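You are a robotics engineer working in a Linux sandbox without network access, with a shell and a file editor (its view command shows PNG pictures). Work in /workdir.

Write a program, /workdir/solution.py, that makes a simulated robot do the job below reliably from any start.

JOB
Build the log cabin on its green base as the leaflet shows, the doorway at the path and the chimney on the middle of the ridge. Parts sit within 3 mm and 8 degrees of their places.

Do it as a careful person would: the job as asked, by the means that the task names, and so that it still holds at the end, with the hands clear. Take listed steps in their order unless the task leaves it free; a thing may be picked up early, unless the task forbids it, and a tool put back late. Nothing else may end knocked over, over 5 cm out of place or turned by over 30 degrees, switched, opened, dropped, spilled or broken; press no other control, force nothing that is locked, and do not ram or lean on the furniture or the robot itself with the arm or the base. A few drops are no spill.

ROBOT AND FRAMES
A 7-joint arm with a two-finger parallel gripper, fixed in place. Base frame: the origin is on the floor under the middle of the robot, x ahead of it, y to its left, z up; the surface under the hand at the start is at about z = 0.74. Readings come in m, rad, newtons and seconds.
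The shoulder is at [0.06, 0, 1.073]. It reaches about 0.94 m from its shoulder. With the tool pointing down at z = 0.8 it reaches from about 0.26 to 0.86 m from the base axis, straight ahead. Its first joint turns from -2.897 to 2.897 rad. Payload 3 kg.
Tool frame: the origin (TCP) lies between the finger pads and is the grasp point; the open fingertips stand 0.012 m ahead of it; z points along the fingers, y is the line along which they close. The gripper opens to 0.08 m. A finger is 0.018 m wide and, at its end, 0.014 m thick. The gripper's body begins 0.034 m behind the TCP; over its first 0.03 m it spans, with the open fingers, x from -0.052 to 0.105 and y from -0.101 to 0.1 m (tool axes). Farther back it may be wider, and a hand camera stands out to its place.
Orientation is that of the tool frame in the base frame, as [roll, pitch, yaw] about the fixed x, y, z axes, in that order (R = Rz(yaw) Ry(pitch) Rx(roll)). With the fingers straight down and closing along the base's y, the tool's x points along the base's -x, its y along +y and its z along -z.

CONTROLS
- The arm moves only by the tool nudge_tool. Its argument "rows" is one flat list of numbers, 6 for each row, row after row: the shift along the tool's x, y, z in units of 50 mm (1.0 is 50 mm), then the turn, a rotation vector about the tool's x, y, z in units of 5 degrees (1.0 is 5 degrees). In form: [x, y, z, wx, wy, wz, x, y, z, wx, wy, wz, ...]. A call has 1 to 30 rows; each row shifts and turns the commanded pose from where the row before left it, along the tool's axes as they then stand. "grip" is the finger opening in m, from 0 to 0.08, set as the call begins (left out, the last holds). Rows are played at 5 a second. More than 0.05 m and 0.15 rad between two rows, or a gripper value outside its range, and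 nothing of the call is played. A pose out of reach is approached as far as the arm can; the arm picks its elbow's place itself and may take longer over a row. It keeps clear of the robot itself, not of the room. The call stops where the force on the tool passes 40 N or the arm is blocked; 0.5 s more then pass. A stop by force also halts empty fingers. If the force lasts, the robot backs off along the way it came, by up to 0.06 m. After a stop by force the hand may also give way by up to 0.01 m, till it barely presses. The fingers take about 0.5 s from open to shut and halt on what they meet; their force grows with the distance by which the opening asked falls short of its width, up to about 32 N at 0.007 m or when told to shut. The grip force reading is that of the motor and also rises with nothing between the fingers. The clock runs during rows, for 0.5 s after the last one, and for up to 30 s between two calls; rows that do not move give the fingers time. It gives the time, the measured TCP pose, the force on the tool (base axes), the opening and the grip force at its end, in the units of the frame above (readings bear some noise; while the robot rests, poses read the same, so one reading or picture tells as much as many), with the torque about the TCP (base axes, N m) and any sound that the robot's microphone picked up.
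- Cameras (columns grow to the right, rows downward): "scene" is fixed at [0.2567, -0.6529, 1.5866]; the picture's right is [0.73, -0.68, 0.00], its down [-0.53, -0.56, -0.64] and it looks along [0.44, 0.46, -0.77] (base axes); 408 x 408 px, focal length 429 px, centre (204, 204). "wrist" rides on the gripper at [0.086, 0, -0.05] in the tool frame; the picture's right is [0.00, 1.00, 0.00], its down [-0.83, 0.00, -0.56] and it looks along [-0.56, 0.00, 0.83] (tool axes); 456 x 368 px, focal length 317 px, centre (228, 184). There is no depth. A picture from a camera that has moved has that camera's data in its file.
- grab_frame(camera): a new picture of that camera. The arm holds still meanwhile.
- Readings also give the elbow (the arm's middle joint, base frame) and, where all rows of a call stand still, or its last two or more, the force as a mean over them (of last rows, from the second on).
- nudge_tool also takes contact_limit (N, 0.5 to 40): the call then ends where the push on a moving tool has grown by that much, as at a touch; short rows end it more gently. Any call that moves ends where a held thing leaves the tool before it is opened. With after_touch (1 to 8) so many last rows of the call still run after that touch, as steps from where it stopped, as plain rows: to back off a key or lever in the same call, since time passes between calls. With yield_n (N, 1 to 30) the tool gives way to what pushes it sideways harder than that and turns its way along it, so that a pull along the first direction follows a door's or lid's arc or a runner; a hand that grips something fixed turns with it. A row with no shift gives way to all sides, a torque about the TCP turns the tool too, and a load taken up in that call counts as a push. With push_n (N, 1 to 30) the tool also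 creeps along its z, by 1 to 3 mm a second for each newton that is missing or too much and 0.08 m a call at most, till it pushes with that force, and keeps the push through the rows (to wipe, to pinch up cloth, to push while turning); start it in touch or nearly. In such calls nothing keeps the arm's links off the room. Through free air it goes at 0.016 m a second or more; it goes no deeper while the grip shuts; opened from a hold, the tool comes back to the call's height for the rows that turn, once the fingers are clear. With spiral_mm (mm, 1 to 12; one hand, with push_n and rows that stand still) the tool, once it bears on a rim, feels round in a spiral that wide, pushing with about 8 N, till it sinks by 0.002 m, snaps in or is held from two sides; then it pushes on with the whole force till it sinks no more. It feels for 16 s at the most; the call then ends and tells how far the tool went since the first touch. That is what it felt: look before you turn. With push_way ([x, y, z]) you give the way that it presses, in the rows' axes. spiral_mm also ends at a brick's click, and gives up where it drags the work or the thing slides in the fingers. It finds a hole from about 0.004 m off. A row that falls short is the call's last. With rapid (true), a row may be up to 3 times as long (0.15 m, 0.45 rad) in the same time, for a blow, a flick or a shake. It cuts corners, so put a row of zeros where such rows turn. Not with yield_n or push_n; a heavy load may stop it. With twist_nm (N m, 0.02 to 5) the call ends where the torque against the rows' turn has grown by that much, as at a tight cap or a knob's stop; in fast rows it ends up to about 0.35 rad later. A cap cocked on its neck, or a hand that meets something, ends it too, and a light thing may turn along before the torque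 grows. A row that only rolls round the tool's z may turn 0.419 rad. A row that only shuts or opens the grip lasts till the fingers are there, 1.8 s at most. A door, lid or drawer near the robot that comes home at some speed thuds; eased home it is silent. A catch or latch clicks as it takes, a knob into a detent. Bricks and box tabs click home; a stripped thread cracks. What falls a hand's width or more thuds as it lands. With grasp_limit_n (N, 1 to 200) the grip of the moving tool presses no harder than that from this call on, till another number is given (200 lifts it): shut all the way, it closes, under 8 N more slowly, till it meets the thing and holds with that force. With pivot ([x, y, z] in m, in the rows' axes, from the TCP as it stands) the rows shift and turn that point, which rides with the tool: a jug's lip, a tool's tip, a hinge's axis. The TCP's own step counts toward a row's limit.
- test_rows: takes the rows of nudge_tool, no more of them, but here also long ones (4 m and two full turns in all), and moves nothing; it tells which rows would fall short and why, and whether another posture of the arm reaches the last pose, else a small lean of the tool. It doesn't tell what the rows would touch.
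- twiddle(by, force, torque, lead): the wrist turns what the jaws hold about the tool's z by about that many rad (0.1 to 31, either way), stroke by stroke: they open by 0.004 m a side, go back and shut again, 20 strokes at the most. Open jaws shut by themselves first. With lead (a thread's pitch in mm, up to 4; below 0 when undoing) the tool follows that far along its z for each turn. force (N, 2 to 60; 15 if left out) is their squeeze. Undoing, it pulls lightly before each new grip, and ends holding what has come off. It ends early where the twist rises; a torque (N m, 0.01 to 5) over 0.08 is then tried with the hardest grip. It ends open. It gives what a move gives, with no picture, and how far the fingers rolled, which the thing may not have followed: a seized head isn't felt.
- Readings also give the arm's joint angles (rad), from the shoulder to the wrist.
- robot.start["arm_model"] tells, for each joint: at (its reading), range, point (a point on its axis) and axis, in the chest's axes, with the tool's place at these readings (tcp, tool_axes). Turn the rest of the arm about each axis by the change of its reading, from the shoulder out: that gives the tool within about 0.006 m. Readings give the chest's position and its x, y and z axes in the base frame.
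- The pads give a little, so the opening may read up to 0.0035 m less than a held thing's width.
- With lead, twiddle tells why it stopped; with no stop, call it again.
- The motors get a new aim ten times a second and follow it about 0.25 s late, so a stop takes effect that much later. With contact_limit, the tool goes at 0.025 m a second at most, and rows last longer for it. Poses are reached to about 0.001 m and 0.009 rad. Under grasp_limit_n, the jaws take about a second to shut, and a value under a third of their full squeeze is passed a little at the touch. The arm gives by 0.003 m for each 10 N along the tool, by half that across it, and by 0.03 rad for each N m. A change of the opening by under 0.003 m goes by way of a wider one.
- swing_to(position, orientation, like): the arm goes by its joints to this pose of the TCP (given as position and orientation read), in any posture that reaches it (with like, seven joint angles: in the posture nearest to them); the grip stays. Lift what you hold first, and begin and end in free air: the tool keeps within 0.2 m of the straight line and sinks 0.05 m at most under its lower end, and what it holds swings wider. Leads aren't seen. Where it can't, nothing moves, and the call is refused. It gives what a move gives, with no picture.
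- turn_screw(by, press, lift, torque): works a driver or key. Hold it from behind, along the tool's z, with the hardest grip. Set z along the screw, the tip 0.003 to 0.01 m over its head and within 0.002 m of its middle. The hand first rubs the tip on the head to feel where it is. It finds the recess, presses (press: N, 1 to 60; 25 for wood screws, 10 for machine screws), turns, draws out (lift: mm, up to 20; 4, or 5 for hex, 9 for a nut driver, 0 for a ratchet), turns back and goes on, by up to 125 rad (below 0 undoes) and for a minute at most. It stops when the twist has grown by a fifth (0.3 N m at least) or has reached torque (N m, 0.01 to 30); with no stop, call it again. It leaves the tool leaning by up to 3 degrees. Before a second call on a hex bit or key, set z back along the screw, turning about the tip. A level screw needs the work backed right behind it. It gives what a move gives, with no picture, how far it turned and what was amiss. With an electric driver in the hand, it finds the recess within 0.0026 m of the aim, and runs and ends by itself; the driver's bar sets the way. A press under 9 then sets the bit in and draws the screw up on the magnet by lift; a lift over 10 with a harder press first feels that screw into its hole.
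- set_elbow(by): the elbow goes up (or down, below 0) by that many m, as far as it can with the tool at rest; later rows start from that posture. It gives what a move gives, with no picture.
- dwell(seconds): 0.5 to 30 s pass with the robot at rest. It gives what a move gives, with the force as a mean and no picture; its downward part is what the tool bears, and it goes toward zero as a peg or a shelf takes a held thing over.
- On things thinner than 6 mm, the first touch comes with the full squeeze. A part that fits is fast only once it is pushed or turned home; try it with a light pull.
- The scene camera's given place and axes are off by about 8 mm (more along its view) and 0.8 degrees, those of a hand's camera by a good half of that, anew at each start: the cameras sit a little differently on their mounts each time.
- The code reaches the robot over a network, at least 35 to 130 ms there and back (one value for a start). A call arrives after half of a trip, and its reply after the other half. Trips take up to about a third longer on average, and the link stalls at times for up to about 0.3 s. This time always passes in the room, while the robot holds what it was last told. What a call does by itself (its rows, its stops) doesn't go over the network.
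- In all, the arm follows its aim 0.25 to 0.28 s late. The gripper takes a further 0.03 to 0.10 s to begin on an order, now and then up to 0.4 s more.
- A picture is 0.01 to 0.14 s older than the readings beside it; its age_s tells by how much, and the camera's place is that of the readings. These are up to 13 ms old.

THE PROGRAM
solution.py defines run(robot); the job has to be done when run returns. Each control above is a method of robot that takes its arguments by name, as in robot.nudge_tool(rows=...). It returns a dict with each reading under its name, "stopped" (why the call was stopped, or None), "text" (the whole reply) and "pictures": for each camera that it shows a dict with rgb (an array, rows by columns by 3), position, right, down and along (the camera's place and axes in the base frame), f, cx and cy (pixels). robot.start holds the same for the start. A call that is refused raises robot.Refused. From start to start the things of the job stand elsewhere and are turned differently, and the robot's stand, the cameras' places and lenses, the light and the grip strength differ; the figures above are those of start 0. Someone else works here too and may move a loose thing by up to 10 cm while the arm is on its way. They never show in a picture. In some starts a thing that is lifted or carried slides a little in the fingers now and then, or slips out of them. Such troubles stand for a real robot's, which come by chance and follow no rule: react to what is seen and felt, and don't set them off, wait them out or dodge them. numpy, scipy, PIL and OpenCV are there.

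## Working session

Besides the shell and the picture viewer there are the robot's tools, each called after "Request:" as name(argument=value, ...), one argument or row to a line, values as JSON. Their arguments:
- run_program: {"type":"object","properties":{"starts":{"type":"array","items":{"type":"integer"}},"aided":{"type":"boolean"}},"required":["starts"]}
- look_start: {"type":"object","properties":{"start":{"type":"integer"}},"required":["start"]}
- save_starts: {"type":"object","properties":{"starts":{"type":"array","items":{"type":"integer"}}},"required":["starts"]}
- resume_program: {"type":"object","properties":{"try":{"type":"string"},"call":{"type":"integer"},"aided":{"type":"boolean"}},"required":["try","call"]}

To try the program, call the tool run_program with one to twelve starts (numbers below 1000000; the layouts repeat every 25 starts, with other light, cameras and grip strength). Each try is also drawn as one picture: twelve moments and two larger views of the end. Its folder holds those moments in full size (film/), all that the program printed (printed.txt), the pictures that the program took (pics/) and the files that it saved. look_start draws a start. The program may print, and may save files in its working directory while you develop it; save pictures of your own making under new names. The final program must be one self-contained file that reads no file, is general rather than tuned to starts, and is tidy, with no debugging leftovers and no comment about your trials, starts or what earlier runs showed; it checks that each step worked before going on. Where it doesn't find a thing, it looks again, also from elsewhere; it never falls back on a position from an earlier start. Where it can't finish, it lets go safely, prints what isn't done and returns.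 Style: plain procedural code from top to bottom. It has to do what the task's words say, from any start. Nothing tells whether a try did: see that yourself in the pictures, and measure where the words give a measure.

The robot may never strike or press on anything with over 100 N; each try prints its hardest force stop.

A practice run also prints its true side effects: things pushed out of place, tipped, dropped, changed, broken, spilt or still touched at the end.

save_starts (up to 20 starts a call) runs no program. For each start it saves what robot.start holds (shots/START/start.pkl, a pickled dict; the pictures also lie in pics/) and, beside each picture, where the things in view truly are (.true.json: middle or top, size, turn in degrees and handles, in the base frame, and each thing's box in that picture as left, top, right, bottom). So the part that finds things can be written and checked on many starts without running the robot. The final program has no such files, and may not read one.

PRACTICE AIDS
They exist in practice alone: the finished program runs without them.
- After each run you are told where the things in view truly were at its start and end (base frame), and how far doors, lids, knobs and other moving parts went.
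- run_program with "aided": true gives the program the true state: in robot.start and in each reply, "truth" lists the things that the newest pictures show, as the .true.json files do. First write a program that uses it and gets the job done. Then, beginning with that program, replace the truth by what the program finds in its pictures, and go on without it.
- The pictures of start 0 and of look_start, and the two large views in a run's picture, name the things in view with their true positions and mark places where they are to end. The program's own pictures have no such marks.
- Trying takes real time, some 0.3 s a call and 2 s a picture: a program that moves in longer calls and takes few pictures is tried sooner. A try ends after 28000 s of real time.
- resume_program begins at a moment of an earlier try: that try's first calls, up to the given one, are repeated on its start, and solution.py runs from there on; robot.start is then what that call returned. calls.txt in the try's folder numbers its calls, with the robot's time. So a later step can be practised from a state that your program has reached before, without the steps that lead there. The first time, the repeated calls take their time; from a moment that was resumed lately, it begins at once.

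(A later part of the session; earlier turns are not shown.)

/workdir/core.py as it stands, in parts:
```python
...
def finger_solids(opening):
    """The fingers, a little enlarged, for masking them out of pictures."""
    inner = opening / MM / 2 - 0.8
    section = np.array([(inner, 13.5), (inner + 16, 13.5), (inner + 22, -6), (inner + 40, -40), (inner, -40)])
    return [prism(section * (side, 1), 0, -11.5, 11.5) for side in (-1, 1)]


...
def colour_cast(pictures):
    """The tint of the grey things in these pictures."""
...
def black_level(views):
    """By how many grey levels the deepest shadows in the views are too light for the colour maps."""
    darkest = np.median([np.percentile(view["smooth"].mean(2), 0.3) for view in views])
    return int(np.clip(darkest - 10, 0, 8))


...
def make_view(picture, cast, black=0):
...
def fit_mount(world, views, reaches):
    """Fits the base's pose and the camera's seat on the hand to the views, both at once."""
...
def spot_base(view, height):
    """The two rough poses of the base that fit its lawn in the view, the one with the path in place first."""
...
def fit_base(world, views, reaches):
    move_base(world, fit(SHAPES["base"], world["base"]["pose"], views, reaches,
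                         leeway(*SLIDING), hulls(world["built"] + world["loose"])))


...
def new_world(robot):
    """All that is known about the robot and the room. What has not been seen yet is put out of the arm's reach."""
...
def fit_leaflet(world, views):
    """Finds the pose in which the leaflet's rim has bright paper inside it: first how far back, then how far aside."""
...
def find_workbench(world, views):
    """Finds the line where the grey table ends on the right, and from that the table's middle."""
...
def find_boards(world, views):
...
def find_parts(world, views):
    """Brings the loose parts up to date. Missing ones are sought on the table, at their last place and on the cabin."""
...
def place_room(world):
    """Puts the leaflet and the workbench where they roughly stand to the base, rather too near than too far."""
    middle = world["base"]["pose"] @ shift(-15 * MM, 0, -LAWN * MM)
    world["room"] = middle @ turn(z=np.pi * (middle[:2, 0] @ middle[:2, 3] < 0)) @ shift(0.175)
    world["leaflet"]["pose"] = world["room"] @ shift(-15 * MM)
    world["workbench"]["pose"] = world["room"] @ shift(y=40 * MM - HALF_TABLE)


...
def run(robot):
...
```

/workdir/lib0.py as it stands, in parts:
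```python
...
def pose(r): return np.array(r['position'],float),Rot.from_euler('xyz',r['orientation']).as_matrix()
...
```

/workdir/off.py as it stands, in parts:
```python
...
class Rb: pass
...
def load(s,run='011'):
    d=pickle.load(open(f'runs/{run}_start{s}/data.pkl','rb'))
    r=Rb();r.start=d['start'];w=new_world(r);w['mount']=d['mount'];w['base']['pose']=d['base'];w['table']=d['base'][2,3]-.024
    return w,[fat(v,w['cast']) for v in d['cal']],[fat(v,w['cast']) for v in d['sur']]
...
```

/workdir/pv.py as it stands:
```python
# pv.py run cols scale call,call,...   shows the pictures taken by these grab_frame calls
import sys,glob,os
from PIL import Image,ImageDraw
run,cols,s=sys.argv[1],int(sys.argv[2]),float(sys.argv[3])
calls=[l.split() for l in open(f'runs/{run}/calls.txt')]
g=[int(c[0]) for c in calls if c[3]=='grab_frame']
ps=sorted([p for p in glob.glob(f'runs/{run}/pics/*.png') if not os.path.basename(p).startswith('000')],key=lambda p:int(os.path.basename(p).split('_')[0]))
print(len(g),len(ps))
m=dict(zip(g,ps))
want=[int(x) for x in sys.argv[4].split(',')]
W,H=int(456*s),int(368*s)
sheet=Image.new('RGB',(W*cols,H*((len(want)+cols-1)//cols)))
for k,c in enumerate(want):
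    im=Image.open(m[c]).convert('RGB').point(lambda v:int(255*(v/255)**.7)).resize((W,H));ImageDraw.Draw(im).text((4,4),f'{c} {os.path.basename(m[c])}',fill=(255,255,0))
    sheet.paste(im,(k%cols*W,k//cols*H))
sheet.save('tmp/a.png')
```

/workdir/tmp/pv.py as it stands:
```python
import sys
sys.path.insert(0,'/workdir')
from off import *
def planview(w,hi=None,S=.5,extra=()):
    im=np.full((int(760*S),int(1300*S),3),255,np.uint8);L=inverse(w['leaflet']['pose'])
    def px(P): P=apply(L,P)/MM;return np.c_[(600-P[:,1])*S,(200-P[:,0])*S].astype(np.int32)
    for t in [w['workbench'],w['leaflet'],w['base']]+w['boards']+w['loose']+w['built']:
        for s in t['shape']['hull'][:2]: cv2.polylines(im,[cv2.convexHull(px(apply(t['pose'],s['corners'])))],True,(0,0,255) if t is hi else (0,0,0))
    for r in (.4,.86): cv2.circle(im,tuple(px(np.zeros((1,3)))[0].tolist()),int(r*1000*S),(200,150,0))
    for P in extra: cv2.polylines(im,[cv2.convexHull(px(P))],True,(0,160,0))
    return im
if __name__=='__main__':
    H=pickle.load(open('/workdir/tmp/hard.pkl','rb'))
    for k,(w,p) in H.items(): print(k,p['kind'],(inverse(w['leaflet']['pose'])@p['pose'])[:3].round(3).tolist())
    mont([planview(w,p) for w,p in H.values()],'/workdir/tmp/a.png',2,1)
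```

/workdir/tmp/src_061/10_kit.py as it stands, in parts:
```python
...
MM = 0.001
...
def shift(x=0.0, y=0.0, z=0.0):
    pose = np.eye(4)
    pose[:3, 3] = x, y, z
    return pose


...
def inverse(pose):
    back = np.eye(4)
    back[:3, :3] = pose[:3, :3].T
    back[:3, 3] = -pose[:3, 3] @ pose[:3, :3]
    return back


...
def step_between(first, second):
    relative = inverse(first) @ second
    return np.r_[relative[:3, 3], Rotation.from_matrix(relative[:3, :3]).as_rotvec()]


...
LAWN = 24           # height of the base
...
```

```bash
cd /workdir && cat src/50_find.py src/55_survey.py
```

```text
# ---------------------------------------------------------------- finding the loose parts

FAR_REACH = (14, 9, 6, 4, 2)    # how far (px) edges are sought in each round of a fit from a rough guess
CELL = 2 * MM
PLAN_X = np.arange(-280, 96) * CELL
PLAN_Y = np.arange(-330, 270) * CELL


def ground(world, points, things=()):
    """Height of the table, or of the highest board, lawn or other given thing, under each point."""
    heights = np.zeros(len(points))
    level = points * (1, 1, 0) + (0, 0, world["table"])
    far = 1000
    for solids, pose in [(SHAPES["base"]["hull"][:1], world["base"]["pose"])] + hulls(world["boards"] + list(things)):
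        back = inverse(pose)
        hits = first_hit(solids, apply(back, (0, 0, world["table"] + far)), apply(back, level))
        heights = np.maximum(heights, far * (1 - hits))
    return world["table"] + heights


def make_plan(world, views, height, hiders=()):
    """A plan of the table at a height over the ground: its points, and where and how well each view shows them."""
    xs, ys = (axis[::2] + CELL / 2 for axis in (PLAN_X, PLAN_Y))
    points = apply(world["room"], grid(xs, ys, (0,)))
    points[:, 2] = ground(world, points) + height
    hiders = hulls([world["leaflet"], world["base"]] + world["built"] + list(hiders))
    layers = []
    for view in views:
        rays = view["camera"][:3, 3] - points
        beyond = points - rays * min(height, 10 * MM) / rays[:, 2:]
        weight = in_sight(view, beyond, hiders) * (rays[:, 2] / np.linalg.norm(rays, axis=1)) ** 6
        layers.append(np.c_[project(view, points), weight].reshape(len(xs), -1, 3))
    return {"points": cv2.resize(points.reshape(len(xs), -1, 3), None, fx=2, fy=2), "layers": layers}


def plan_map(plan, images):
    """The images, one for each of the plan's views, merged into one seen from above."""
    total, weights = 0, 1e-4
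    for image, layer in zip(images, plan["layers"]):
        layer = cv2.resize(layer, None, fx=2, fy=2)
        total, weights = total + pick_pixels(image, layer[..., :2]) * layer[..., 2], weights + layer[..., 2]
    return (total / weights).astype(np.float32)


def missing(world, kind):
    """How many parts of this kind are neither built in nor found."""
    known = sum(thing["kind"] == kind for thing in world["loose"] + world["built"])
    return sum(step == kind for step, _ in STEPS) - known


def find_workbench(world, views):
    """Finds the line where the grey table ends on the right, and from that the table's middle."""
    grey = plan_map(make_plan(world, views, 0), [view["maps"]["grey"] for view in views])
    lines = grid(np.arange(-0.645, -0.5, MM), np.arange(-0.15, 0.15, 0.003))
    rows = np.nonzero((PLAN_X > -0.52) & (PLAN_X < -0.05))[0][::4]
    cells = np.dstack(np.broadcast_arrays((lines[:, :1] + lines[:, 1:] * PLAN_X[rows] - PLAN_Y[0]) / CELL, rows))
    y, yaw = lines[np.argmax((pick_pixels(grey, cells + (1.5, 0)) - pick_pixels(grey, cells - (1.5, 0))).sum(1))]
    edge = world["room"] @ shift(y=y) @ turn(z=yaw)
    world["workbench"]["pose"] = edge @ shift(step_between(edge, world["leaflet"]["pose"])[0])
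    world["room"] = world["workbench"]["pose"] @ shift(y=HALF_TABLE)


def find_boards(world, views):
    plan = make_plan(world, views, BOARD * MM, [world["workbench"]])
    brown = plan_map(plan, [view["maps"]["board"] for view in views]) > 0.6
    brown = cv2.morphologyEx(brown.astype(np.uint8), cv2.MORPH_OPEN, np.ones((5, 5)))
    count, labels = cv2.connectedComponents(cv2.dilate(brown, np.ones((21, 21))))
    for label in range(1, count):
        points = plan["points"][(labels == label) & (brown > 0)]
        (x, y), (length, width), angle = cv2.minAreaRect((points[:, :2] / MM).astype(np.float32))
        if min(length, width) > 150:
            slab = [box(-length / 2, length / 2, -width / 2, width / 2, -BOARD, 0, "board")]
            pose = shift(x * MM, y * MM, world["table"] + BOARD * MM) @ turn(z=angle * DEG)
            world["boards"].append({"kind": "board", "shape": make_shape(slab, slab, ()), "pose": pose})


def follow_boards(world, views):
    """Notes the new pose of a board that has slid."""
    hiders = hulls([world["base"], world["leaflet"]] + world["built"])
    for board in world["boards"]:
        shape, last = board["shape"], board["pose"]
        pose = fit(shape, last, views, (45, 45, 30, 18, 10, 5, 3, 2), leeway(*SLIDING), hiders)
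        if agreement(shape, pose, views, hiders) > max(agreement(shape, last, views, hiders) + 0.4, 0.6):
            log("   BOARD", step_between(last, pose) / U)
            board["pose"] = pose


def level_pose(world, shape, place, yaw, lie):
    """The shape in this lie, on the ground as high as it is at the place."""
    rise = ground(world, place[None])[0] - apply(lie, shape["corners"])[:, 2].min()
    return shift(*place[:2], rise) @ turn(z=yaw) @ lie


def resting(world, shape, pose, things=()):
    """The pose in which the shape comes to rest, tilted where it lies across an edge or on the things."""
    points = apply(pose, shape["samples"][:, 0])
    arms = points - pose[:3, 3]
    rise, about_x, about_y = linprog((1, 0, 0), np.c_[-np.ones(len(arms)), -arms[:, 1], arms[:, 0]],
                                     points[:, 2] - ground(world, points, things),
                                     bounds=[(-1, 1), (-0.3, 0.3), (-0.3, 0.3)]).x
    return shift(*pose[:3, 3] + (0, 0, rise)) @ turn(about_x, about_y) @ shift(*-pose[:3, 3]) @ pose


def neighbours(world, shape, place, ignore=None):
    """The base and the parts, as far as they lie near the shape at this place."""
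    return [thing for thing in [world["base"]] + world["loose"] + world["built"] if thing is not ignore
            and np.linalg.norm((thing["pose"][:3, 3] - place)[:2]) < shape["radius"] + thing["shape"]["radius"] + 0.05]


def footprint(shape, turning):
    """A pattern that answers to the shape, seen from above, with a free margin round it."""
    half = int(shape["radius"] / CELL) + 6
    inside = np.zeros((2 * half + 1, 2 * half + 1), np.uint8)
    corners = cv2.convexHull(np.round(8 * (apply(turning, shape["corners"])[:, 1::-1] / CELL + half)).astype(np.int32))
    cv2.fillConvexPoly(inside, corners, 1, shift=3)
    near, far = (cv2.dilate(inside, cv2.getStructuringElement(cv2.MORPH_ELLIPSE, (k, k))) for k in (3, 11))
    return (inside / inside.sum() - 0.6 * (far - near) / (far - near).sum()).astype(np.float32)


def candidates(world, plan, image, shape):
    """Places and yaws where the plan's image looks like the shape, the best first."""
    best, yaws = np.zeros((2, *image.shape), np.float32)
    for yaw in np.arange(0, np.pi, 5 * MM / shape["radius"]):
        answer = cv2.filter2D(image, -1, footprint(shape, turn(z=yaw)), borderType=cv2.BORDER_CONSTANT)
        yaws[answer > best] = yaw + heading(world["room"][:3, 0])
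        best = np.maximum(best, answer)
    peaks = (best == cv2.dilate(best, np.ones((7, 7)))) & (best > 0.25)
    order = np.argsort(-best[peaks])
    return zip(plan["points"][peaks][order], yaws[peaks][order])


def buried(shape, pose, things):
    """The share of the shape's edges that lie inside the things."""
    points, _, normals_a, normals_b = shape["samples"][::2].transpose(1, 0, 2)
    points = apply(pose, points - 2 * MM * (normals_a + normals_b))
    return sum(np.mean(outside(solid, apply(inverse(thing["pose"]), points)) < -MM)
               for thing in things for solid in thing["shape"]["solids"])


def best_fit(world, kind, guesses, views, reaches, ignore=None):
    """The score and the pose with which a part of this kind fits the views best, starting from each guess."""
    shape = SHAPES[kind]
    if len(views) > 1:
        views = [view for view in views if in_sight(view, apply(guesses[0], shape["samples"][::9, 0])).mean() > 0.2]
    around = neighbours(world, shape, guesses[0][:3, 3], ignore)
    fits = [fit_closely(shape, guess, views, reaches, leeway(20, 20, 2.5, 2, 2, 15, inverse(guess)), hulls(around))
            for k, guess in enumerate(guesses) if not any(np.allclose(guess, other, atol=MM) for other in guesses[:k])]
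    return max(((score - 2 * buried(shape, pose, around), pose) for score, pose in fits), key=lambda entry: entry[0])


def mistaken(world, kind, score, pose, views, ignore=None):
    """Whether a log of the other length, flush with either end, fits the views clearly better than this log."""
    other = {"side log": "end log", "end log": "side log"}.get(kind)
    guesses = [pose @ shift(side * (HALF_LONG - HALF_WIDE) * MM) for side in (1, -1)]
    return bool(other) and best_fit(world, other, guesses, views, (4, 3, 2), ignore)[0] > max(score + 0.08, 0.72)


def note_part(world, kind, score, pose, views):
    """Adds a loose part if its fit is good enough. Tells whether it did."""
    seen = score > (0.72 if kind == "chimney" else 0.5) and not mistaken(world, kind, score, pose, views)
    log("   seen" if seen else "   miss", kind, pose[:3, 3] / MM, round(score, 2), quiet=score < 0.4 or seen and score > 0.65 and not world["built"])
    if seen:
        world["loose"].append(make_thing(kind, pose))
    elif score > 0.42:
        world["hunches"].append((score, pose[:3, 3]))
    return seen


def leaning_fit(world, kind, rough, yaw, views):
    """The best fit near the rough pose for a part that may lean on something at any angle."""
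    shape, place = SHAPES[kind], rough[:3, 3]
    views = sorted(views, key=lambda view: np.linalg.norm(project(view, place[None]) - view["centre"]))[:3]
    lies = [turn(y=pitch * DEG) @ turn(x=roll * DEG) for pitch in (0, 15, -15, 30, -30, 50, -50)
            for roll in range(0, 180 if "log" in kind else 360, 30) if abs(pitch) * shape["radius"] < 3.5]
    guesses = [rough] + [level_pose(world, shape, place, yaw, lie) for lie in lies]
    pose = best_fit(world, kind, guesses, views, FAR_REACH)[1]
    for _ in range(2):
        nearby = [shift(z=rise * MM) @ pose @ turn(*np.array(tilt) * DEG)
                  for rise in (0, 6, -6) for tilt in ((0, 0), (15, 0), (-15, 0), (0, 7), (0, -7))]
        nearby += [pose @ shift(share * shape["radius"]) for share in (0.15, -0.15, 0.3, -0.3)]
        score, pose = best_fit(world, kind, nearby, views, FAR_REACH[1:])
    return score, pose


def find_coloured(world, views, plan, kind):
    """Adds the missing parts of this kind that the views show."""
    shape, colour = SHAPES[kind], SHAPES[kind]["colours"][0]
    alike = hulls(world["loose"] + [part for part in world["built"] if part["shape"]["colours"][0] == colour])
    image = plan_map(plan, [view["maps"][colour] * unexplained(view, alike) for view in views])
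    known, misses = len(world["loose"]), 0
    for place, yaw in candidates(world, plan, image, shape):
        if missing(world, kind) == 0 or misses > 5:
            break
        if all(outside(solid, apply(inverse(pose), place[None])) > 7 * MM
               for solids, pose in hulls(world["loose"][known:]) for solid in solids):
            guesses = [level_pose(world, shape, place, yaw, lie) for lie in LIES[kind]]
            guesses += [resting(world, shape, guess, things)
                        for things in ([], neighbours(world, shape, place)) for guess in guesses]
            fits = [best_fit(world, kind, guesses + [shift(*place) @ turn(z=yaw)], views, FAR_REACH)]
            if 0.3 + 0.02 * misses < fits[0][0] < 0.65:
                fits.append(leaning_fit(world, kind, fits[0][1], yaw, views))
                log("   leaning", kind, round(fits[0][0], 2), round(fits[1][0], 2), fits[1][1][2, :3])
            misses += not note_part(world, kind, *max(fits, key=lambda entry: entry[0]), views)


def grey_edges(world, view):
    """Sharp edges of grey surfaces that belong to no known thing."""
    mask = unexplained(view, hulls(world["loose"] + world["built"] + [world["leaflet"]]))
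    for thing in world["boards"] + [world["base"]]:
        off = unexplained(view, hulls([thing]))
        mask &= off | cv2.erode(1 - off, np.ones((17, 17)))
    fine = abs(cv2.GaussianBlur(view["light"], (0, 0), 0.8) - cv2.GaussianBlur(view["light"], (0, 0), 2.5))
    return ramp(fine, 0.015, 0.08) * cv2.erode(np.float32(view["maps"]["grey"]) * mask, np.ones((3, 3)))


def chimney_fit(world, views, place, lies):
    """The chimney's best fit near the place, from the lies in which its outline runs along the most edges."""
    shape = SHAPES["chimney"]
    showing = [view for view in views if in_sight(view, place[None])[0]]
    steps = grid(np.arange(-24, 25, 1.5), np.arange(-24, 25, 1.5), (0,)) * MM
    found = [scan(shape, level_pose(world, shape, place, yaw * DEG, lie), showing, steps)
             for lie in lies for yaw in range(0, 180 if abs(lie[2, 2]) > 0.99 else 360, 12)]
    found.sort(key=lambda entry: -entry[0])
    guesses = [guess for _, pose in found[:5] for guess in (pose, resting(world, shape, pose))]
    return best_fit(world, "chimney", guesses, views, (4, 3, 2))


def find_chimney(world, views, plan):
    """Adds the chimney, which is as grey as the table, if the views show it."""
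    image = plan_map(plan, [grey_edges(world, view) for view in views])
    image = cv2.GaussianBlur(image, (0, 0), 9)
    xx, xy, yy = (cv2.Sobel(image, -1, 2 - k, k) * 20 for k in range(3))
    spots = -(xx + yy) / 2 - np.hypot((xx - yy) / 2, xy)
    in_reach = np.linalg.norm(plan["points"] - world["shoulder"], axis=2) < FINGER_REACH
    in_reach &= abs(PLAN_Y) < HALF_TABLE - 0.02
    rows, columns = np.nonzero((spots == cv2.dilate(spots, np.ones((15, 15)))) & (spots > 0.005) & in_reach)
    for k in np.argsort(-spots[rows, columns])[:6]:
        fits = [chimney_fit(world, views, plan["points"][rows[k], columns[k]], LIES["chimney"])]
        if 0.45 < fits[0][0] < 0.75:
            leaning = [turn(*axis * angle * DEG) for axis in np.eye(2) for angle in (18, 74, 102, 162)]
            fits.append(chimney_fit(dict(world, boards=[]), views, fits[0][1][:3, 3], leaning))
        if note_part(world, "chimney", *max(fits, key=lambda entry: entry[0]), views):
            return
def gone(world, part, views):
    """Whether the views show that the loose part is no longer where it was."""
    hiders = hulls(neighbours(world, part["shape"], part["pose"][:3, 3], part))
    points = apply(part["pose"], part["shape"]["samples"][::9, 0])
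    showing = [view for view in views if in_sight(view, points, hiders).mean() > 0.7]
    if not showing:
        return False
    score, pose = best_fit(world, part["kind"], [part["pose"]], showing, (4, 2), part)
    log("   gone", part["kind"], part["pose"][:3, 3] / MM, round(score, 2), quiet=score > 0.4 and gap_between(part["pose"], pose)[0] < 3 * MM)
    return (score < 0.4 or gap_between(part["pose"], pose)[0] > 3 * MM
            or mistaken(world, part["kind"], score, pose, showing, part))


def find_parts(world, views):
    """Brings the loose parts up to date. Missing ones are sought on the table, at their last place and on the cabin."""
    world["hunches"] = []
    lost = [part for part in world["loose"] if part["doubted"] or gone(world, part, views)]
    for part in lost:
        forget(world, part)
    lost += [make_thing(kind, world["base"]["pose"] @ place) for kind, place in STEPS[len(world["built"]):][:1]]
    for height in [10 * MM] + [place[2, 3] + 17 * MM for _, place in STEPS[:len(world["built"])][-1:]]:
        plan = make_plan(world, views, height, [world["workbench"]])
        for kind in ("roof panel", "gable", "side log", "end log", "door log"):
            if missing(world, kind):
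                find_coloured(world, views, plan, kind)
        if missing(world, "chimney"):
            find_chimney(world, views, plan)
        for part in lost:
            if missing(world, part["kind"]):
                guesses = [part["pose"], shift(z=4.5 * MM) @ part["pose"]]
                note_part(world, part["kind"], *best_fit(world, part["kind"], guesses, views, (8, 5, 3, 2)), views)
        if all_found(world):
            return


def forget(world, part):
    for pile in ("loose", "built"):
        world[pile] = others(world[pile], part)


def all_found(world):
    return not any(missing(world, kind) for kind in LIES)


def survey(world, yaw, distance):
    """Pictures of the whole table."""
    room = world["room"]
    places = ((-0.1, 0.14), (-0.1, 0.38), (-0.24, 0.28), (-0.4, 0.38), (-0.4, 0.14), (-0.4, -0.14),
              (-0.4, -0.42), (-0.24, -0.34), (-0.1, -0.42), (-0.1, -0.14))
    return [look(world, apply(room, (x, y, 0)), distance, heading(room[:3, 0]) + yaw, 14 * DEG) for x, y in places]


def look_around(world, place, distance):
    """Takes stock of the parts round the place, from more sides as long as any is missing."""
    place = np.r_[place[:2], world["table"]]
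    views = []
    for yaw, farther in ((0, 1), (80, 1.07), (160, 1.2), (-70, 1.33)):
        views.append(look(world, place, distance * farther, heading(place) + yaw * DEG, 16 * DEG))
        debug(world, "search", views[-1])
        if len(views) > 1:
            follow_boards(world, views)
            find_parts(world, views)
            if all_found(world):
                return


def search_table(world, yaw, distance):
    """If parts are missing, looks over the whole table, and closely at what came nearest to being one."""
    if not all_found(world):
        find_parts(world, survey(world, yaw * DEG, distance))
    for _, place in sorted(world["hunches"], key=lambda entry: -entry[0])[:3]:
        if not all_found(world):
            look_around(world, place, 0.2)


def search(world, place):
    """Takes stock of the parts round the place, and looks farther afield as long as any is missing."""
    look_around(world, place, 0.3)
    search_table(world, 70, 0.3)
    search_table(world, -20, 0.34)
```

```bash
cd /workdir && cat src/30_see.py; grep -n "def snap" -A22 src/*.py | cut -d- -f3- ; grep -n "def new_world" -A22 src/*.py | cut -d- -f3-; grep -n "def fit_mount" -A32 src/*.py | cut -d- -f3-; grep -n -i "chimney" src/10_kit.py
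```

```text
# ---------------------------------------------------------------- pictures

def chroma(rgb):
    """Red over green, green over blue and brightness, all as logarithms."""
    logs = cv2.GaussianBlur(np.log(rgb.astype(np.float32) + 4), (0, 0), 0.8)
    return logs[..., 0] - logs[..., 1], logs[..., 1] - logs[..., 2], logs.mean(2)


def colour_cast(pictures):
    """The tint of the grey things in these pictures."""
    red, yellow, light = np.hstack([np.reshape(chroma(rgb), (3, -1))[:, ::7] for rgb in pictures])
    tints = np.c_[red, yellow][(light > 3.8) & (light < 5.3)]
    cast = np.array([0.0, 0.06])
    for radius in (0.2, 0.12, 0.06):
        near = tints[np.linalg.norm(tints - cast, axis=1) < radius]
        if len(near):
            cast = np.median(near, axis=0)
    return cast


def black_level(views):
    """By how many grey levels the deepest shadows in the views are too light for the colour maps."""
    darkest = np.median([np.percentile(view["smooth"].mean(2), 0.3) for view in views])
    return int(np.clip(darkest - 10, 0, 8))


def colour_maps(rgb, cast):
    """For each colour of the kit, how well each pixel matches it (0 to 1)."""
    red, yellow, light = chroma(rgb)
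    vivid = np.interp(light, (2.3, 2.9, 3.5, 4.0, 4.6, 5.05, 5.4), (0.6, 0.85, 1.1, 1.05, 0.9, 0.66, 0.42))
    faded = np.interp(light, (5.0, 5.55), (1, 0.3))
    red, yellow = (red - cast[0] * faded) / vivid, (yellow - cast[1] * faded) / vivid
    hue = np.arctan2(yellow, red) / DEG
    strength = np.hypot(red, yellow)
    lawn = ramp(strength, 0.25, 0.42) * ramp(hue, 92, 101) * ramp(hue, 128, 120)
    grey = ramp(strength, 0.24, 0.14)
    dark = ramp(light, 3.45, 2.75)
    brownish = np.maximum(ramp(hue, 20, 30) * ramp(red, 0.95, 0.8), ramp(light, 3.4, 3.1))
    well_lit = ramp(light, 2.9, 3.1) * ramp(light, 5.44, 5.4)
    maps = {"wood": ramp(red + 0.13 * dark, 0.33, 0.5) * brownish,
            "red": ramp(red, 0.45, 0.8) * ramp(hue, 32, 24),
            "green": ramp(-red, 0.25, 0.5) * ramp(abs(hue), 118, 128),
            "board": ramp(red, 0.1, 0.16) * ramp(red, 0.4, 0.32) * ramp(yellow, 0.42, 0.34),
            "bare": ramp(red - 0.25 * ramp(yellow, 0.3, 0.5), -0.06, -0.02) * well_lit,
            "lawn": lawn, "path": 1 - lawn, "grey": grey, "paper": grey}
    return {name: image.astype(np.float16) for name, image in maps.items()}


def make_view(picture, cast, black=0):
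    camera = shift(*picture["position"])
    axes = np.c_[picture["right"], picture["down"], picture["along"]]
    camera[:3, :3] = Rotation.from_matrix(axes).as_matrix()
    rgb = np.clip(np.asarray(picture["rgb"], int) - black, 0, 255).astype(np.uint8)
    smooth = cv2.GaussianBlur(rgb.astype(np.float32), (0, 0), 0.6)
    light = np.log(smooth.mean(2) + 15)
    return {"rgb": rgb, "smooth": smooth, "light": light, "maps": colour_maps(rgb, cast),
            "slopes": np.dstack([cv2.Sobel(light, -1, 1, 0), cv2.Sobel(light, -1, 0, 1)]) / 8,
            "nominal": camera, "camera": camera, "f": picture["f"],
            "centre": np.array([picture["cx"], picture["cy"]]) - 0.5, "fingers": []}


def snap(world):
    """A picture of the hand camera, with the camera's true place."""
    picture = world["robot"].grab_frame(camera="wrist")["pictures"]["wrist"]
    view = make_view(picture, world["cast"], world["black"])
    view["camera"] = view["nominal"] @ world["mount"]
    view["tool"] = world["tool"]
    view["fingers"] = [(finger_solids(world["reading"]["gripper_width"]), world["tool"])]
    return view


def project(view, points):
    local = apply(inverse(view["camera"]), points)
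    return local[:, :2] / np.maximum(local[:, 2:], MM) * view["f"] + view["centre"]


def unproject(view, pixels, height):
    """The points at this height that the pixels show."""
    rays = np.c_[(pixels - view["centre"]) / view["f"], np.ones(len(pixels))] @ view["camera"][:3, :3].T
    eye = view["camera"][:3, 3]
    return eye + rays * (height - eye[2]) / np.minimum(rays[:, 2:], -0.01)


def pick_pixels(image, pixels):
    """Image values at a table (rows by columns by 2) of pixels."""
    return cv2.remap(np.float32(image), np.float32(pixels), None, cv2.INTER_LINEAR, borderMode=cv2.BORDER_REPLICATE)


def in_sight(view, points, hiders=()):
    """Which points are in the picture and not behind the fingers or the hiders (solids, pose)."""
    pixels = project(view, points)
    seen = (pixels > 3).all(1) & (pixels < np.array(view["rgb"].shape[1::-1]) - 4).all(1)
    for solids, pose in view["fingers"] + list(hiders):
        back = inverse(pose)
        seen[seen] = first_hit(solids, apply(back, view["camera"][:3, 3]), apply(back, points[seen])) > 0.997
    return seen


def unexplained(view, hiders):
    """A mask of the pixels that show none of the hiders."""
    mask = np.ones(view["rgb"].shape[:2], np.uint8)
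    for solids, pose in hiders:
        for solid in solids:
            pixels = np.clip(project(view, apply(pose, solid["corners"])), -30000, 30000)
            cv2.fillConvexPoly(mask, cv2.convexHull(np.round(pixels).astype(np.int32)), 0)
    return cv2.erode(mask, np.ones((5, 5)))


def viewpoint(world, target, distance, yaw, tilt):
    """The free tool pose nearest to one from which the camera looks at the target as asked."""
    lens = world["lens"]
    slant = np.arccos(lens[2, 2])
    choices = grid(np.arange(-180, 180, 15) * DEG, np.arange(4, 62, 6) * DEG, (1, 1.25, 1.6, 2.2))
    costs = abs(choices[:, 0]) / (30 * DEG) + abs(choices[:, 1] - tilt) / (15 * DEG) + 4 * choices[:, 2]
    for swing, lean, farther in choices[np.argsort(costs)]:
        pose = turn(z=yaw + swing) @ turn(y=slant - lean) @ DOWN
        pose = shift(*target - apply(pose @ lens, (0, 0, distance * farther))) @ pose
        if reachable(world, pose) and clearance(world, apply(pose, hand_points(world, WIDE_OPEN))) > 25 * MM:
            return pose
    return None


def look(world, target, distance, yaw, tilt):
    """A picture of the target, looking along yaw and tilted from straight down."""
    pose = viewpoint(world, target, distance, yaw, tilt)
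    if pose is not None:
        travel(world, pose, grip=WIDE_OPEN)
    return snap(world)


# ---------------------------------------------------------------- fitting outlines

def outline(shape, pose, view, hiders=()):
    """The shape's edge samples that the view shows: indices, pixels, normals, and which are on its rim."""
    points, tangents, normals_a, normals_b = shape["samples"].transpose(1, 0, 2)
    eye = apply(inverse(pose), view["camera"][:3, 3])
    facing_a, facing_b = (((eye - points) * normals).sum(1) > 0 for normals in (normals_a, normals_b))
    crease = facing_a & facing_b & ((normals_a * normals_b).sum(1) < 0.6)
    outward = normals_a + normals_b
    index = np.nonzero((facing_a != facing_b) | crease)[0]
    index = index[first_hit(shape["solids"], eye, points[index] + 0.1 * MM * outward[index]) > 0.995]
    index = index[in_sight(view, apply(pose, points[index]), hiders)]
    pixels = project(view, apply(pose, points[index]))
    along = project(view, apply(pose, points[index] + 0.1 * MM * tangents[index])) - pixels
    away = project(view, apply(pose, points[index] + 0.1 * MM * outward[index])) - pixels
    normals = along[:, ::-1] * (1, -1) / (np.linalg.norm(along, axis=1)[:, None] + 1e-12)
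    normals *= np.where((normals * away).sum(1) < 0, -1, 1)[:, None]
    sideways = normals @ (inverse(pose) @ view["camera"])[:3, :2].T
    beyond = points[index] + sideways * np.linalg.norm(points[index] - eye, axis=1)[:, None] * 1.2 / view["f"]
    rim = np.zeros(len(index), bool)
    for colour in set(shape["colours"][index]):
        own = shape["colours"][index] == colour
        rim[own] = np.isinf(first_hit([s for s in shape["solids"] if s["colour"] == colour], eye, beyond[own]))
    return index, pixels, normals, rim


def find_edges(shape, pose, view, reach, hiders=()):
    """For each sample of the outline, the likeliest edge within reach (in pixels; close up, in half millimetres)."""
    index, pixels, normals, rim = outline(shape, pose, view, hiders)
    if reach > 4:
        index, pixels, normals, rim = index[rim], pixels[rim], normals[rim], rim[rim]
    if len(index) == 0:
        return None
    distances = np.linalg.norm(apply(pose, shape["samples"][index, 0]) - view["camera"][:3, 3], axis=1)
    strides = normals * np.maximum(0.5 * MM * view["f"] / distances, 1)[:, None]
    offsets = np.arange(-reach - 2.5, reach + 2.6, 0.5)
    lines = pixels[:, None] + strides[:, None] * offsets[:, None]
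    beside = strides[:, None, ::-1] * (1, -1)
    shade = sum(pick_pixels(view["smooth"], lines + k * beside) for k in (-1, 0, 1)) / 3
    match = np.zeros(lines.shape[:2])
    for colour in set(shape["colours"][index]):
        own = shape["colours"][index] == colour
        match[own] = pick_pixels(view["maps"][colour], lines[own])
    jump = np.linalg.norm(shade[:, 5:-3] - shade[:, 3:-5], axis=2)
    before, here, after = jump[:, :-2], jump[:, 1:-1], jump[:, 2:]
    contrast = here / (shade[:, 5:-5].mean(2) + 25)
    inside = np.maximum(match[:, 2:-8], match[:, :-10])
    beyond = np.minimum(match[:, 8:-2], match[:, 10:]) * np.where(shape["colours"][index] == "grey", 0.6, 1)[:, None]
    leaving = np.clip(inside - beyond, 0, 1) * rim[:, None]
    trust = ramp(contrast, 0.015, 0.08) * (0.05 + 0.25 * inside + leaving) * ((here >= before) & (here > after))
    offsets = offsets[5:-5]
    best = np.arange(len(index)), np.argmax(trust * np.sqrt(here) * np.exp(-(offsets / reach) ** 2), 1)
    bend = np.minimum(before - 2 * here + after, -1e-6)[best]
    found = offsets[best[1]] + np.clip(0.25 * (before - after)[best] / bend, -0.25, 0.25)
    return {"points": shape["samples"][index, 0], "pixels": pixels + strides * found[:, None],
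            "normals": normals, "trust": np.minimum(trust[best], 1), "offsets": found, "rim": rim,
            "inside": inside[:, len(offsets) // 2], "contrast": contrast[best], "index": index}


def edge_errors(edges, pose, view):
    """Pixel errors of the edges, and their slopes for steps of the thing and of the camera."""
    relative = inverse(view["camera"]) @ pose
    local = apply(relative, edges["points"])
    flat = local[:, :2] / local[:, 2:]
    errors = ((flat * view["f"] + view["centre"] - edges["pixels"]) * edges["normals"]).sum(1)
    pull = np.c_[edges["normals"], -(flat * edges["normals"]).sum(1)] * view["f"] / local[:, 2:]
    own = pull @ relative[:3, :3]
    return errors, np.c_[own, np.cross(edges["points"], own)], -np.c_[pull, np.cross(local, pull)]


def leeway(x, y, z, about_x, about_y, about_z, axes=np.eye(4)):
    """Stiffness that holds a fit near its guess, given the play (mm, degrees) along these axes."""
    both = np.kron(np.eye(2), axes[:3, :3])
    return both @ np.diag(np.r_[np.array([x, y, z]) * MM, np.array([about_x, about_y, about_z]) * DEG] ** -2.0) @ both.T


def fit(shape, guess, views, reaches, stiffness, hiders=()):
    """The pose near the guess that lays the shape's outline on the edges in the views."""
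    pose = guess
    for reach in reaches:
        found = [(find_edges(shape, pose, view, reach, hiders), view) for view in views]
        for _ in range(3):
            matrix, vector = stiffness.copy(), stiffness @ step_between(guess, pose)
            for edges, view in found:
                if edges:
                    errors, slopes, _ = edge_errors(edges, pose, view)
                    weights = edges["trust"] / (1 + (errors / (0.3 * reach)) ** 2) / reach ** 2
                    matrix += slopes.T @ (slopes * weights[:, None])
                    vector += slopes.T @ (errors * weights)
            pose = stepped(pose, -np.linalg.solve(matrix, vector))
    return pose


def scan(shape, pose, views, steps, hiders=()):
    """The score and the pose of that shift which lays the shape's outline along the most edges."""
    marks = [np.zeros((len(steps), 20))]
    for view in views:
        index, _, normals, _ = outline(shape, pose, view, hiders)
        if len(index):
            points = apply(pose, shape["samples"][index, 0]) + steps[:, None]
            slope = pick_pixels(view["slopes"], project(view, points.reshape(-1, 3)).reshape(len(steps), -1, 2))
            across, along = (abs((slope * way).sum(2)) for way in (normals, normals[:, ::-1] * (1, -1)))
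            marks.append(np.sqrt(ramp(across - 1.5 * along, 0.005, 0.12)))
    scores = np.hstack(marks).mean(1) - 2 * np.linalg.norm(steps, axis=1) ** 2
    return scores.max(), shift(*steps[np.argmax(scores)]) @ pose


def fit_closely(shape, guess, views, reaches, stiffness, hiders=()):
    """A fit that also sorts out the closely spaced edges across the part. Gives its score and pose."""
    pose = fit(shape, guess, views, reaches, stiffness, hiders)
    shifted = scan(shape, pose, views, np.outer(np.linspace(-6, 6, 41) * MM, pose[:3, 0]), hiders)[1]
    poses = [pose, fit(shape, shifted, views, (4, 3, 2), stiffness, hiders)]
    scores = [agreement(shape, pose, views, hiders) for pose in poses]
    return max(scores), poses[np.argmax(scores - np.array([0, 0.02]))]


def fit_mount(world, views, reaches):
    """Fits the base's pose and the camera's seat on the hand to the views, both at once."""
    base = world["base"]
    for reach in reaches:
        found = [(find_edges(SHAPES["base"], base["pose"], view, reach), view) for view in views]
        for _ in range(4):
            level = shift(*base["pose"][:3, 3]) @ turn(z=heading(base["pose"][:3, 0]))
            matrix = np.zeros((12, 12))
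            matrix[:6, :6], matrix[6:, 6:] = leeway(50, 50, 50, 0.01, 0.01, 20), leeway(2, 2, 2, 0.3, 0.3, 0.3)
            vector = matrix @ np.r_[step_between(level, base["pose"]), step_between(np.eye(4), world["mount"])]
            for edges, view in found:
                if edges:
                    errors, *slopes = edge_errors(edges, base["pose"], view)
                    slopes = np.hstack(slopes)
                    weights = edges["trust"] / (1 + (errors / (0.25 * reach)) ** 2)
                    matrix += slopes.T @ (slopes * weights[:, None])
                    vector += slopes.T @ (errors * weights)
            step = -np.linalg.solve(matrix, vector)
            base["pose"], world["mount"] = stepped(base["pose"], step[:6]), stepped(world["mount"], step[6:])
            for view in views:
                view["camera"] = view["nominal"] @ world["mount"]


def agreement(shape, pose, views, hiders=()):
    """How well (0 to 1) the shape fits: its rim has to bound its colour, its outline to lie on edges all round."""
    bounding, sharp = np.full((2, 2, 6), [[0], [1e-6]])
    for view in views:
        edges = find_edges(shape, pose, view, 2, hiders)
        if edges:
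            sides = edges["normals"] @ (inverse(pose) @ view["camera"])[:3, :2].T
            shares = np.maximum(np.c_[sides, -sides], 0) ** 4
            close = np.exp(-(edges["offsets"] / 1.3) ** 2)
            bounding += [ramp(edges["trust"], 0.1, 0.6) * close * edges["rim"], edges["rim"]] @ shares
            sharp += [ramp(edges["contrast"], 0.03, 0.1) * np.sqrt(close), np.ones(len(close))] @ shares
    counts = np.sqrt(bounding[1])
    by_colour = (bounding[0] / bounding[1]) @ counts / max(counts.sum(), 8)
    marks, weights = sharp[:, :3] + sharp[:, 3:]
    by_edges = np.min((marks + 0.7) / (weights + 1))
    return min(by_colour, np.sqrt(by_colour * by_edges))
src/30_see.py:62:def snap(world):
    """A picture of the hand camera, with the camera's true place."""
    picture = world["robot"].grab_frame(camera="wrist")["pictures"]["wrist"]
    view = make_view(picture, world["cast"], world["black"])
    view["camera"] = view["nominal"] @ world["mount"]
    view["tool"] = world["tool"]
    view["fingers"] = [(finger_solids(world["reading"]["gripper_width"]), world["tool"])]
    return view


def project(view, points):
    local = apply(inverse(view["camera"]), points)
    return local[:, :2] / np.maximum(local[:, 2:], MM) * view["f"] + view["centre"]


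def unproject(view, pixels, height):
    """The points at this height that the pixels show."""
    rays = np.c_[(pixels - view["centre"]) / view["f"], np.ones(len(pixels))] @ view["camera"][:3, :3].T
    eye = view["camera"][:3, 3]
    return eye + rays * (height - eye[2]) / np.minimum(rays[:, 2:], -0.01)


def pick_pixels(image, pixels):
src/40_base.py:46:def new_world(robot):
    """All that is known about the robot and the room. What has not been seen yet is put out of the arm's reach."""
    start = robot.start
    tool = tool_pose(start)
    picture = start["pictures"]["wrist"]
    cast = colour_cast([picture["rgb"]])
    world = {"robot": robot, "reading": start, "tool": tool, "aim": tool, "table": 0.74,
             "shoulder": np.add(start["chest position"], start["arm_model"]["point"][1]),
             "cast": cast, "black": 0, "lens": inverse(tool) @ make_view(picture, cast)["camera"], "mount": np.eye(4),
             "boards": [], "loose": [], "built": [], "held": None, "hold": None,
             "failed": [], "doubt": None, "hunches": []}
    world["room"] = shift(2, 0, world["table"])
    for kind in ("base", "leaflet", "workbench"):
        world[kind] = make_thing(kind, world["room"].copy())
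    return world


def fit_leaflet(world, views):
    """Finds the pose in which the leaflet's rim has bright paper inside it: first how far back, then how far aside."""
    up, left = np.array([0.495, 0, 0.869]) * MM, np.array([0, MM, 0])
    rim = [(y * left, up) for y in range(-200, 201, 25)] + [(300 * up + y * left, -up) for y in range(-200, 201, 50)]
    rim += [(rise * up + side * 210 * left, -side * left) for rise, side in product(range(10, 300, 25), (-1, 1))]
    x, y, z = np.transpose([point + depth * inward for depth in (2, 4, -2, -6) for point, inward in rim])
src/30_see.py:247:def fit_mount(world, views, reaches):
    """Fits the base's pose and the camera's seat on the hand to the views, both at once."""
    base = world["base"]
    for reach in reaches:
        found = [(find_edges(SHAPES["base"], base["pose"], view, reach), view) for view in views]
        for _ in range(4):
            level = shift(*base["pose"][:3, 3]) @ turn(z=heading(base["pose"][:3, 0]))
            matrix = np.zeros((12, 12))
            matrix[:6, :6], matrix[6:, 6:] = leeway(50, 50, 50, 0.01, 0.01, 20), leeway(2, 2, 2, 0.3, 0.3, 0.3)
            vector = matrix @ np.r_[step_between(level, base["pose"]), step_between(np.eye(4), world["mount"])]
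            for edges, view in found:
                if edges:
                    errors, *slopes = edge_errors(edges, base["pose"], view)
                    slopes = np.hstack(slopes)
                    weights = edges["trust"] / (1 + (errors / (0.25 * reach)) ** 2)
                    matrix += slopes.T @ (slopes * weights[:, None])
                    vector += slopes.T @ (errors * weights)
            step = -np.linalg.solve(matrix, vector)
            base["pose"], world["mount"] = stepped(base["pose"], step[:6]), stepped(world["mount"], step[6:])
            for view in views:
                view["camera"] = view["nominal"] @ world["mount"]


def agreement(shape, pose, views, hiders=()):
    """How well (0 to 1) the shape fits: its rim has to bound its colour, its outline to lie on edges all round."""
    bounding, sharp = np.full((2, 2, 6), [[0], [1e-6]])
    for view in views:
        edges = find_edges(shape, pose, view, 2, hiders)
        if edges:
            sides = edges["normals"] @ (inverse(pose) @ view["camera"])[:3, :2].T
            shares = np.maximum(np.c_[sides, -sides], 0) ** 4
            close = np.exp(-(edges["offsets"] / 1.3) ** 2)
            bounding += [ramp(edges["trust"], 0.1, 0.6) * close * edges["rim"], edges["rim"]] @ shares
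189:# Each part has its origin in the middle, x along its length (the chimney: along its groove)
207:    "chimney": make_shape(
233:    "chimney": [UPRIGHT, OVERTURNED, turn(x=88 * DEG), turn(y=88 * DEG)],
268:    return steps + [("chimney", ridge @ shift(z=(4 / np.cos(SLOPE) + 13.4) * MM))]
```

```bash
cd /workdir && sed -n '1,84p;620,778p' runs/062_start404/calls.txt | awk '{printf "%s:%d%s ", $1,$2,substr($4,1,1)}'; python3 pv.py 062_start404 4 0.85 640,643,668,672,675,677,724,726
```

```text
1:0g 2:3n 3:3g 4:8n 5:8g 6:13n 7:13g 8:19n 9:19g 10:23n 11:24g 12:25s 13:30n 14:30g 15:34n 16:34g 17:36n 18:36g 19:44n 20:44g 21:47n 22:47g 23:49n 24:49g 25:52n 26:52g 27:55n 28:55g 29:58n 30:58g 31:61n 32:61g 33:62s 34:65n 35:65g 36:67n 37:67g 38:70n 39:70g 40:73n 41:73g 42:107n 43:107g 44:109n 45:110g 46:112n 47:112g 48:114n 49:115g 50:117n 51:117g 52:120n 53:120g 54:121s 55:124n 56:124g 57:126s 58:128n 59:128g 60:131n 61:131g 62:134n 63:134g 64:170n 65:170g 66:174n 67:174g 68:193n 69:193g 70:219n 71:221n 72:221g 73:253n 74:254g 75:259n 76:259g 77:270n 78:270g 79:289n 80:290n 81:290g 82:315n 83:315g 84:317n 620:2159n 621:2161n 622:2161g 623:2163s 624:2167n 625:2167g 626:2190n 627:2191n 628:2191g 629:2192n 630:2195n 631:2202n 632:2208n 633:2212n 634:2214n 635:2217n 636:2217g 637:2222n 638:2222g 639:2247n 640:2247g 641:2273n 642:2275n 643:2275g 644:2310n 645:2311n 646:2311g 647:2314n 648:2314g 649:2316n 650:2316g 651:2319n 652:2319g 653:2322n 654:2322g 655:2325n 656:2325g 657:2326s 658:2329n 659:2329g 660:2330s 661:2333n 662:2333g 663:2335n 664:2335g 665:2338n 666:2338g 667:2374n 668:2374g 669:2378n 670:2378g 671:2412n 672:2412g 673:2449n 674:2451n 675:2451g 676:2486n 677:2486g 678:2489n 679:2489g 680:2491n 681:2491g 682:2494n 683:2494g 684:2497n 685:2497g 686:2500n 687:2500g 688:2503n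 689:2503g 690:2504s 691:2507n 692:2507g 693:2509n 694:2509g 695:2512n 696:2512g 697:2547n 698:2547g 699:2549n 700:2550n 701:2552n 702:2559n 703:2565n 704:2569n 705:2570n 706:2573n 707:2573g 708:2578n 709:2578g 710:2614n 711:2614g 712:2615n 713:2616n 714:2619n 715:2625n 716:2632n 717:2635n 718:2637n 719:2639n 720:2639g 721:2643n 722:2644g 723:2680n 724:2680g 725:2681n 726:2684n 727:2690n 728:2693n 729:2695n 730:2698n 731:2699g 732:2703n 733:2703g 734:2709n 735:2709g 736:2710n 737:2713n 738:2713g 739:2715n 740:2716n 741:2721n 742:2721g 743:2726n 744:2727n 745:2728n 746:2728n 747:2729n 748:2730n 749:2731n 750:2732n 751:2733n 752:2735n 753:2736n 754:2738n 755:2740n 756:2740g 757:2745n 758:2745g 759:2751n 760:2751g 761:2752n 762:2753n 763:2755n 764:2756g 765:2757n 766:2759n 767:2764n 768:2764g 769:2769n 770:2769n 771:2772n 772:2773n 773:2775n 774:2775g 775:2778n 776:2778g 777:2781n 778:2781g 259 259Traceback (most recent call last):
  File "/workdir/pv.py", line 14, in <module>
    im=Image.open(m[c]).convert('RGB').point(lambda v:int(255*(v/255)**.7)).resize((W,H));ImageDraw.Draw(im).text((4,4),f'{c} {os.path.basename(m[c])}',fill=(255,255,0))
                  ~^^^
KeyError: 726
```

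```bash
cd /workdir && cat > rp.py <<'P'
from off import *
import os,core
from PIL import Image
def pictures(run):
    calls=[l.split() for l in open(f'runs/{run}/calls.txt')]
    g=[int(c[0]) for c in calls if c[3]=='grab_frame']
    ps=sorted([p for p in glob.glob(f'runs/{run}/pics/*.png') if not os.path.basename(p).startswith('000')],key=lambda p:int(os.path.basename(p).split('_')[0]))
    return dict(zip(g,ps))
def pic(p): return dict(json.load(open(p[:-3]+'json')),rgb=np.array(Image.open(p).convert('RGB')))
def setup(run,cal,leaf,sur):
    m=pictures(run);s=int(run.split('start')[1])
    st=pickle.load(open(f'shots/{s%25}/start.pkl','rb'))
    st['pictures']['wrist']=pic(f'runs/{run}/pics/000_wrist.png')
    r=Rb();r.start=st;w=new_world(r)
    def V(c,opening=0.08):
        v=make_view(pic(m[c]),w['cast'],w['black']);v['camera']=v['nominal']@w['mount'];v['tool']=v['nominal']@inverse(w['lens'])
        v['fingers']=[(finger_solids(opening),v['tool'])];return v
    p=pic(m[1]);w['base']['pose']=spot_base(make_view(p,colour_cast([p['rgb']])),.764)[0]
    vs=[V(c) for c in cal]
    w['base']['pose']=spot_base(vs[0],.764)[0];fit_base(w,vs[:1],(10,6,3))
    for k in range(2,7): fit_mount(w,vs[:k],(16,10,6,3,2))
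    w.update(table=w['base']['pose'][2,3]-LAWN*MM,black=black_level(vs));place_room(w)
    room=w['room'];fit_leaflet(w,vs+[V(c) for c in leaf]);w['room']=room@shift(step_between(room,w['leaflet']['pose'])[0])
    sv=[V(c) for c in sur];find_workbench(w,sv);find_boards(w,sv)
    return w,V,sv
P
cat > tmp/c404.py <<'P'
import sys;sys.path.insert(0,'/workdir')
from rp import *
w,V,sv=setup('062_start404',[3,5,7,9,11,14],[16,18],[20,22,24,26,28,30,32,35,37,39])
print(w['base']['pose'][:3,3],w['black'],w['cast'],w['lens'][:3,3],step_between(np.eye(4),w['mount'])/U)
old=core.note_part
def np_(world,kind,score,pose,views):
    print(kind,round(score,2),pose[:3,3]/MM,pose[2,:3]);return old(world,kind,score,pose,views)
core.note_part=np_
t=time.time();find_parts(w,sv);print(time.time()-t)
pickle.dump({k:v for k,v in w.items() if k!='robot'},open('tmp/w404.pkl','wb'))
P
timeout 400 python3 tmp/c404.py; sed -n 200,240p src/10_kit.py
```

```text
[ 0.63 -0.09  0.76] 0 [0.05 0.11] [ 0.23 -0.28 -0.08] [-3.65 -4.65 -4.93 -0.12 -0.07  0.19]
roof panel 0.74 [ 643.56 -409.13  760.74] [-0.  0.  1.]
roof panel 0.8 [ 704.86 -559.73  755.17] [0.   0.27 0.96]
gable 0.82 [ 686.99 -279.07  770.59] [-0.01 -0.    1.  ]
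gable 0.72 [ 732.27 -278.89  769.72] [-0.02 -0.01  1.  ]
side log 0.74 [435.72 222.51 755.62] [0.06 0.01 1.  ]
side log 0.67 [552.14 212.73 758.42] [ 0.   -0.02  1.  ]
side log 0.67 [641.39 212.9  758.91] [ 0.   -0.01  1.  ]
side log 0.6 [597.1  212.77 758.55] [ 0.01 -0.    1.  ]
side log 0.7 [686.72 212.85 758.41] [-0.   -0.01  1.  ]
side log 0.63 [731.52 212.97 758.7 ] [-0.   -0.01  1.  ]
end log 0.82 [ 489.64 -237.37  758.45] [ 0.   -0.01  1.  ]
end log 0.78 [ 641.8  -279.29  758.75] [-0.   -0.02  1.  ]
end log 0.74 [ 551.98 -279.18  758.52] [-0.   -0.02  1.  ]
end log 0.7 [ 598.39 -295.34  758.78] [-0.   -0.02  1.  ]
door log 0.82 [771.24  92.51 749.48] [ 0.   -0.01  1.  ]
door log 0.73 [472.26  63.75 755.16] [-0.27 -0.06  0.96]
door log 0.78 [604.48  36.66 757.94] [-0.  0.  1.]
door log 0.62 [703.76  88.75 757.98] [-0.01  0.    1.  ]
chimney 0.63 [ 502.86 -398.91  770.14] [ 0.01 -0.01  1.  ]
chimney 0.2 [ 856.89 -398.94  754.69] [0.   1.   0.02]
chimney 0.29 [848.77 146.26 754.99] [0.02 1.   0.03]
chimney 0.32 [936.41 136.46 761.79] [ 0.  0. -1.]
chimney 0.33 [722.29  22.66 762.78] [-0. -0.  1.]
chimney 0.2 [465.08  66.47 761.4 ] [-0.    0.01  1.  ]
88.70190644264221
    "roof panel": make_shape(
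        [box(-101.7, 101.7, -32.3, 32.3, -5.5, -1.5, "green"),
         prism(rounded(6.4, -1.5, 11.6, 2.9), 0, -94.6, 94.6, "wood")]
        + [prism(np.array([(52, -5.5), (62, -5.5), (59.5, -11.5), (52, -11.5)]) * (side, 1), 1, -16.3, 16.3, "wood")
           for side in (-1, 1)],
        [box(-102, 102, -32.5, 32.5, -5.5, -1.5), box(-95, 95, -6.5, 6.5, -1.5, 11.5),
         box(52, 62, -16.5, 16.5, -11.5, -5.5), box(-62, -52, -16.5, 16.5, -11.5, -5.5)], (2,)),
    "chimney": make_shape(
        [box(-13.4, 13.4, -15.1, 15.1, 16.7, 21.5, "grey")]
        + [prism([(0, -13.4), (y, -21.5), (y, 16.7), (0, 16.7)], 0, -11.9, 11.9, "grey")
           for y in (-13.9, 13.9)],
        [box(-13.5, 13.5, -15.2, 15.2, 16.7, 21.5), box(-12, 12, -14, 14, -21.5, 16.7)], (2,)),
    "base": make_shape(
        [box(-149, 119.2, -84.2, 84.2, -LAWN, 0, "lawn"), box(-148.5, -79, -17, 17, -1, 0.2, "path")]
        + log_solids(90, (-HALF_LONG, HALF_LONG), -HALF_WIDE, sill=True)
        + log_solids(90, (-HALF_LONG, HALF_LONG), HALF_WIDE, sill=True),
        [box(-150, 120, -85, 85, -LAWN, 0), box(-90, 90, -47, -33, 0, 9.5),
         box(-90, 90, 33, 47, 0, 9.5)], ()),
    "leaflet": make_shape(
        [prism([(0, 0), (2, 0), (150, 259), (148, 260)], 1, -210, 210, "paper")],
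        [prism([(0, 0), (190, 0), (152, 260), (148, 260)], 1, -210, 210)], ()),
    "site": make_shape([], [box(-92, 92, -62, 62, 0, 150)], ()),
    "workbench": make_shape([], [box(-900, 400, -600, -2, -20, 136), box(-900, 400, -600, -50, 0, 700)], ()),
}

# The ways in which a part may lie, the upright one first.
UPRIGHT, ON_SIDE, ON_END, OVERTURNED = np.eye(4), turn(x=np.pi / 2), turn(y=np.pi / 2), turn(x=np.pi)
LIES = {
    "side log": [UPRIGHT, ON_SIDE],
    "end log": [UPRIGHT, ON_SIDE],
    "door log": [UPRIGHT, ON_SIDE, ON_END],
    "gable": [turn(x=angle * DEG) for angle in (0, 35, -35, 60, -60, 90, -90)],
    "roof panel": [turn(x=angle * DEG) for angle in (0, 145, -145, 180)],
    "chimney": [UPRIGHT, OVERTURNED, turn(x=88 * DEG), turn(y=88 * DEG)],
}


def make_thing(kind, pose):
    return {"kind": kind, "shape": SHAPES[kind], "pose": pose, "doubted": False, "shifted": False}
```

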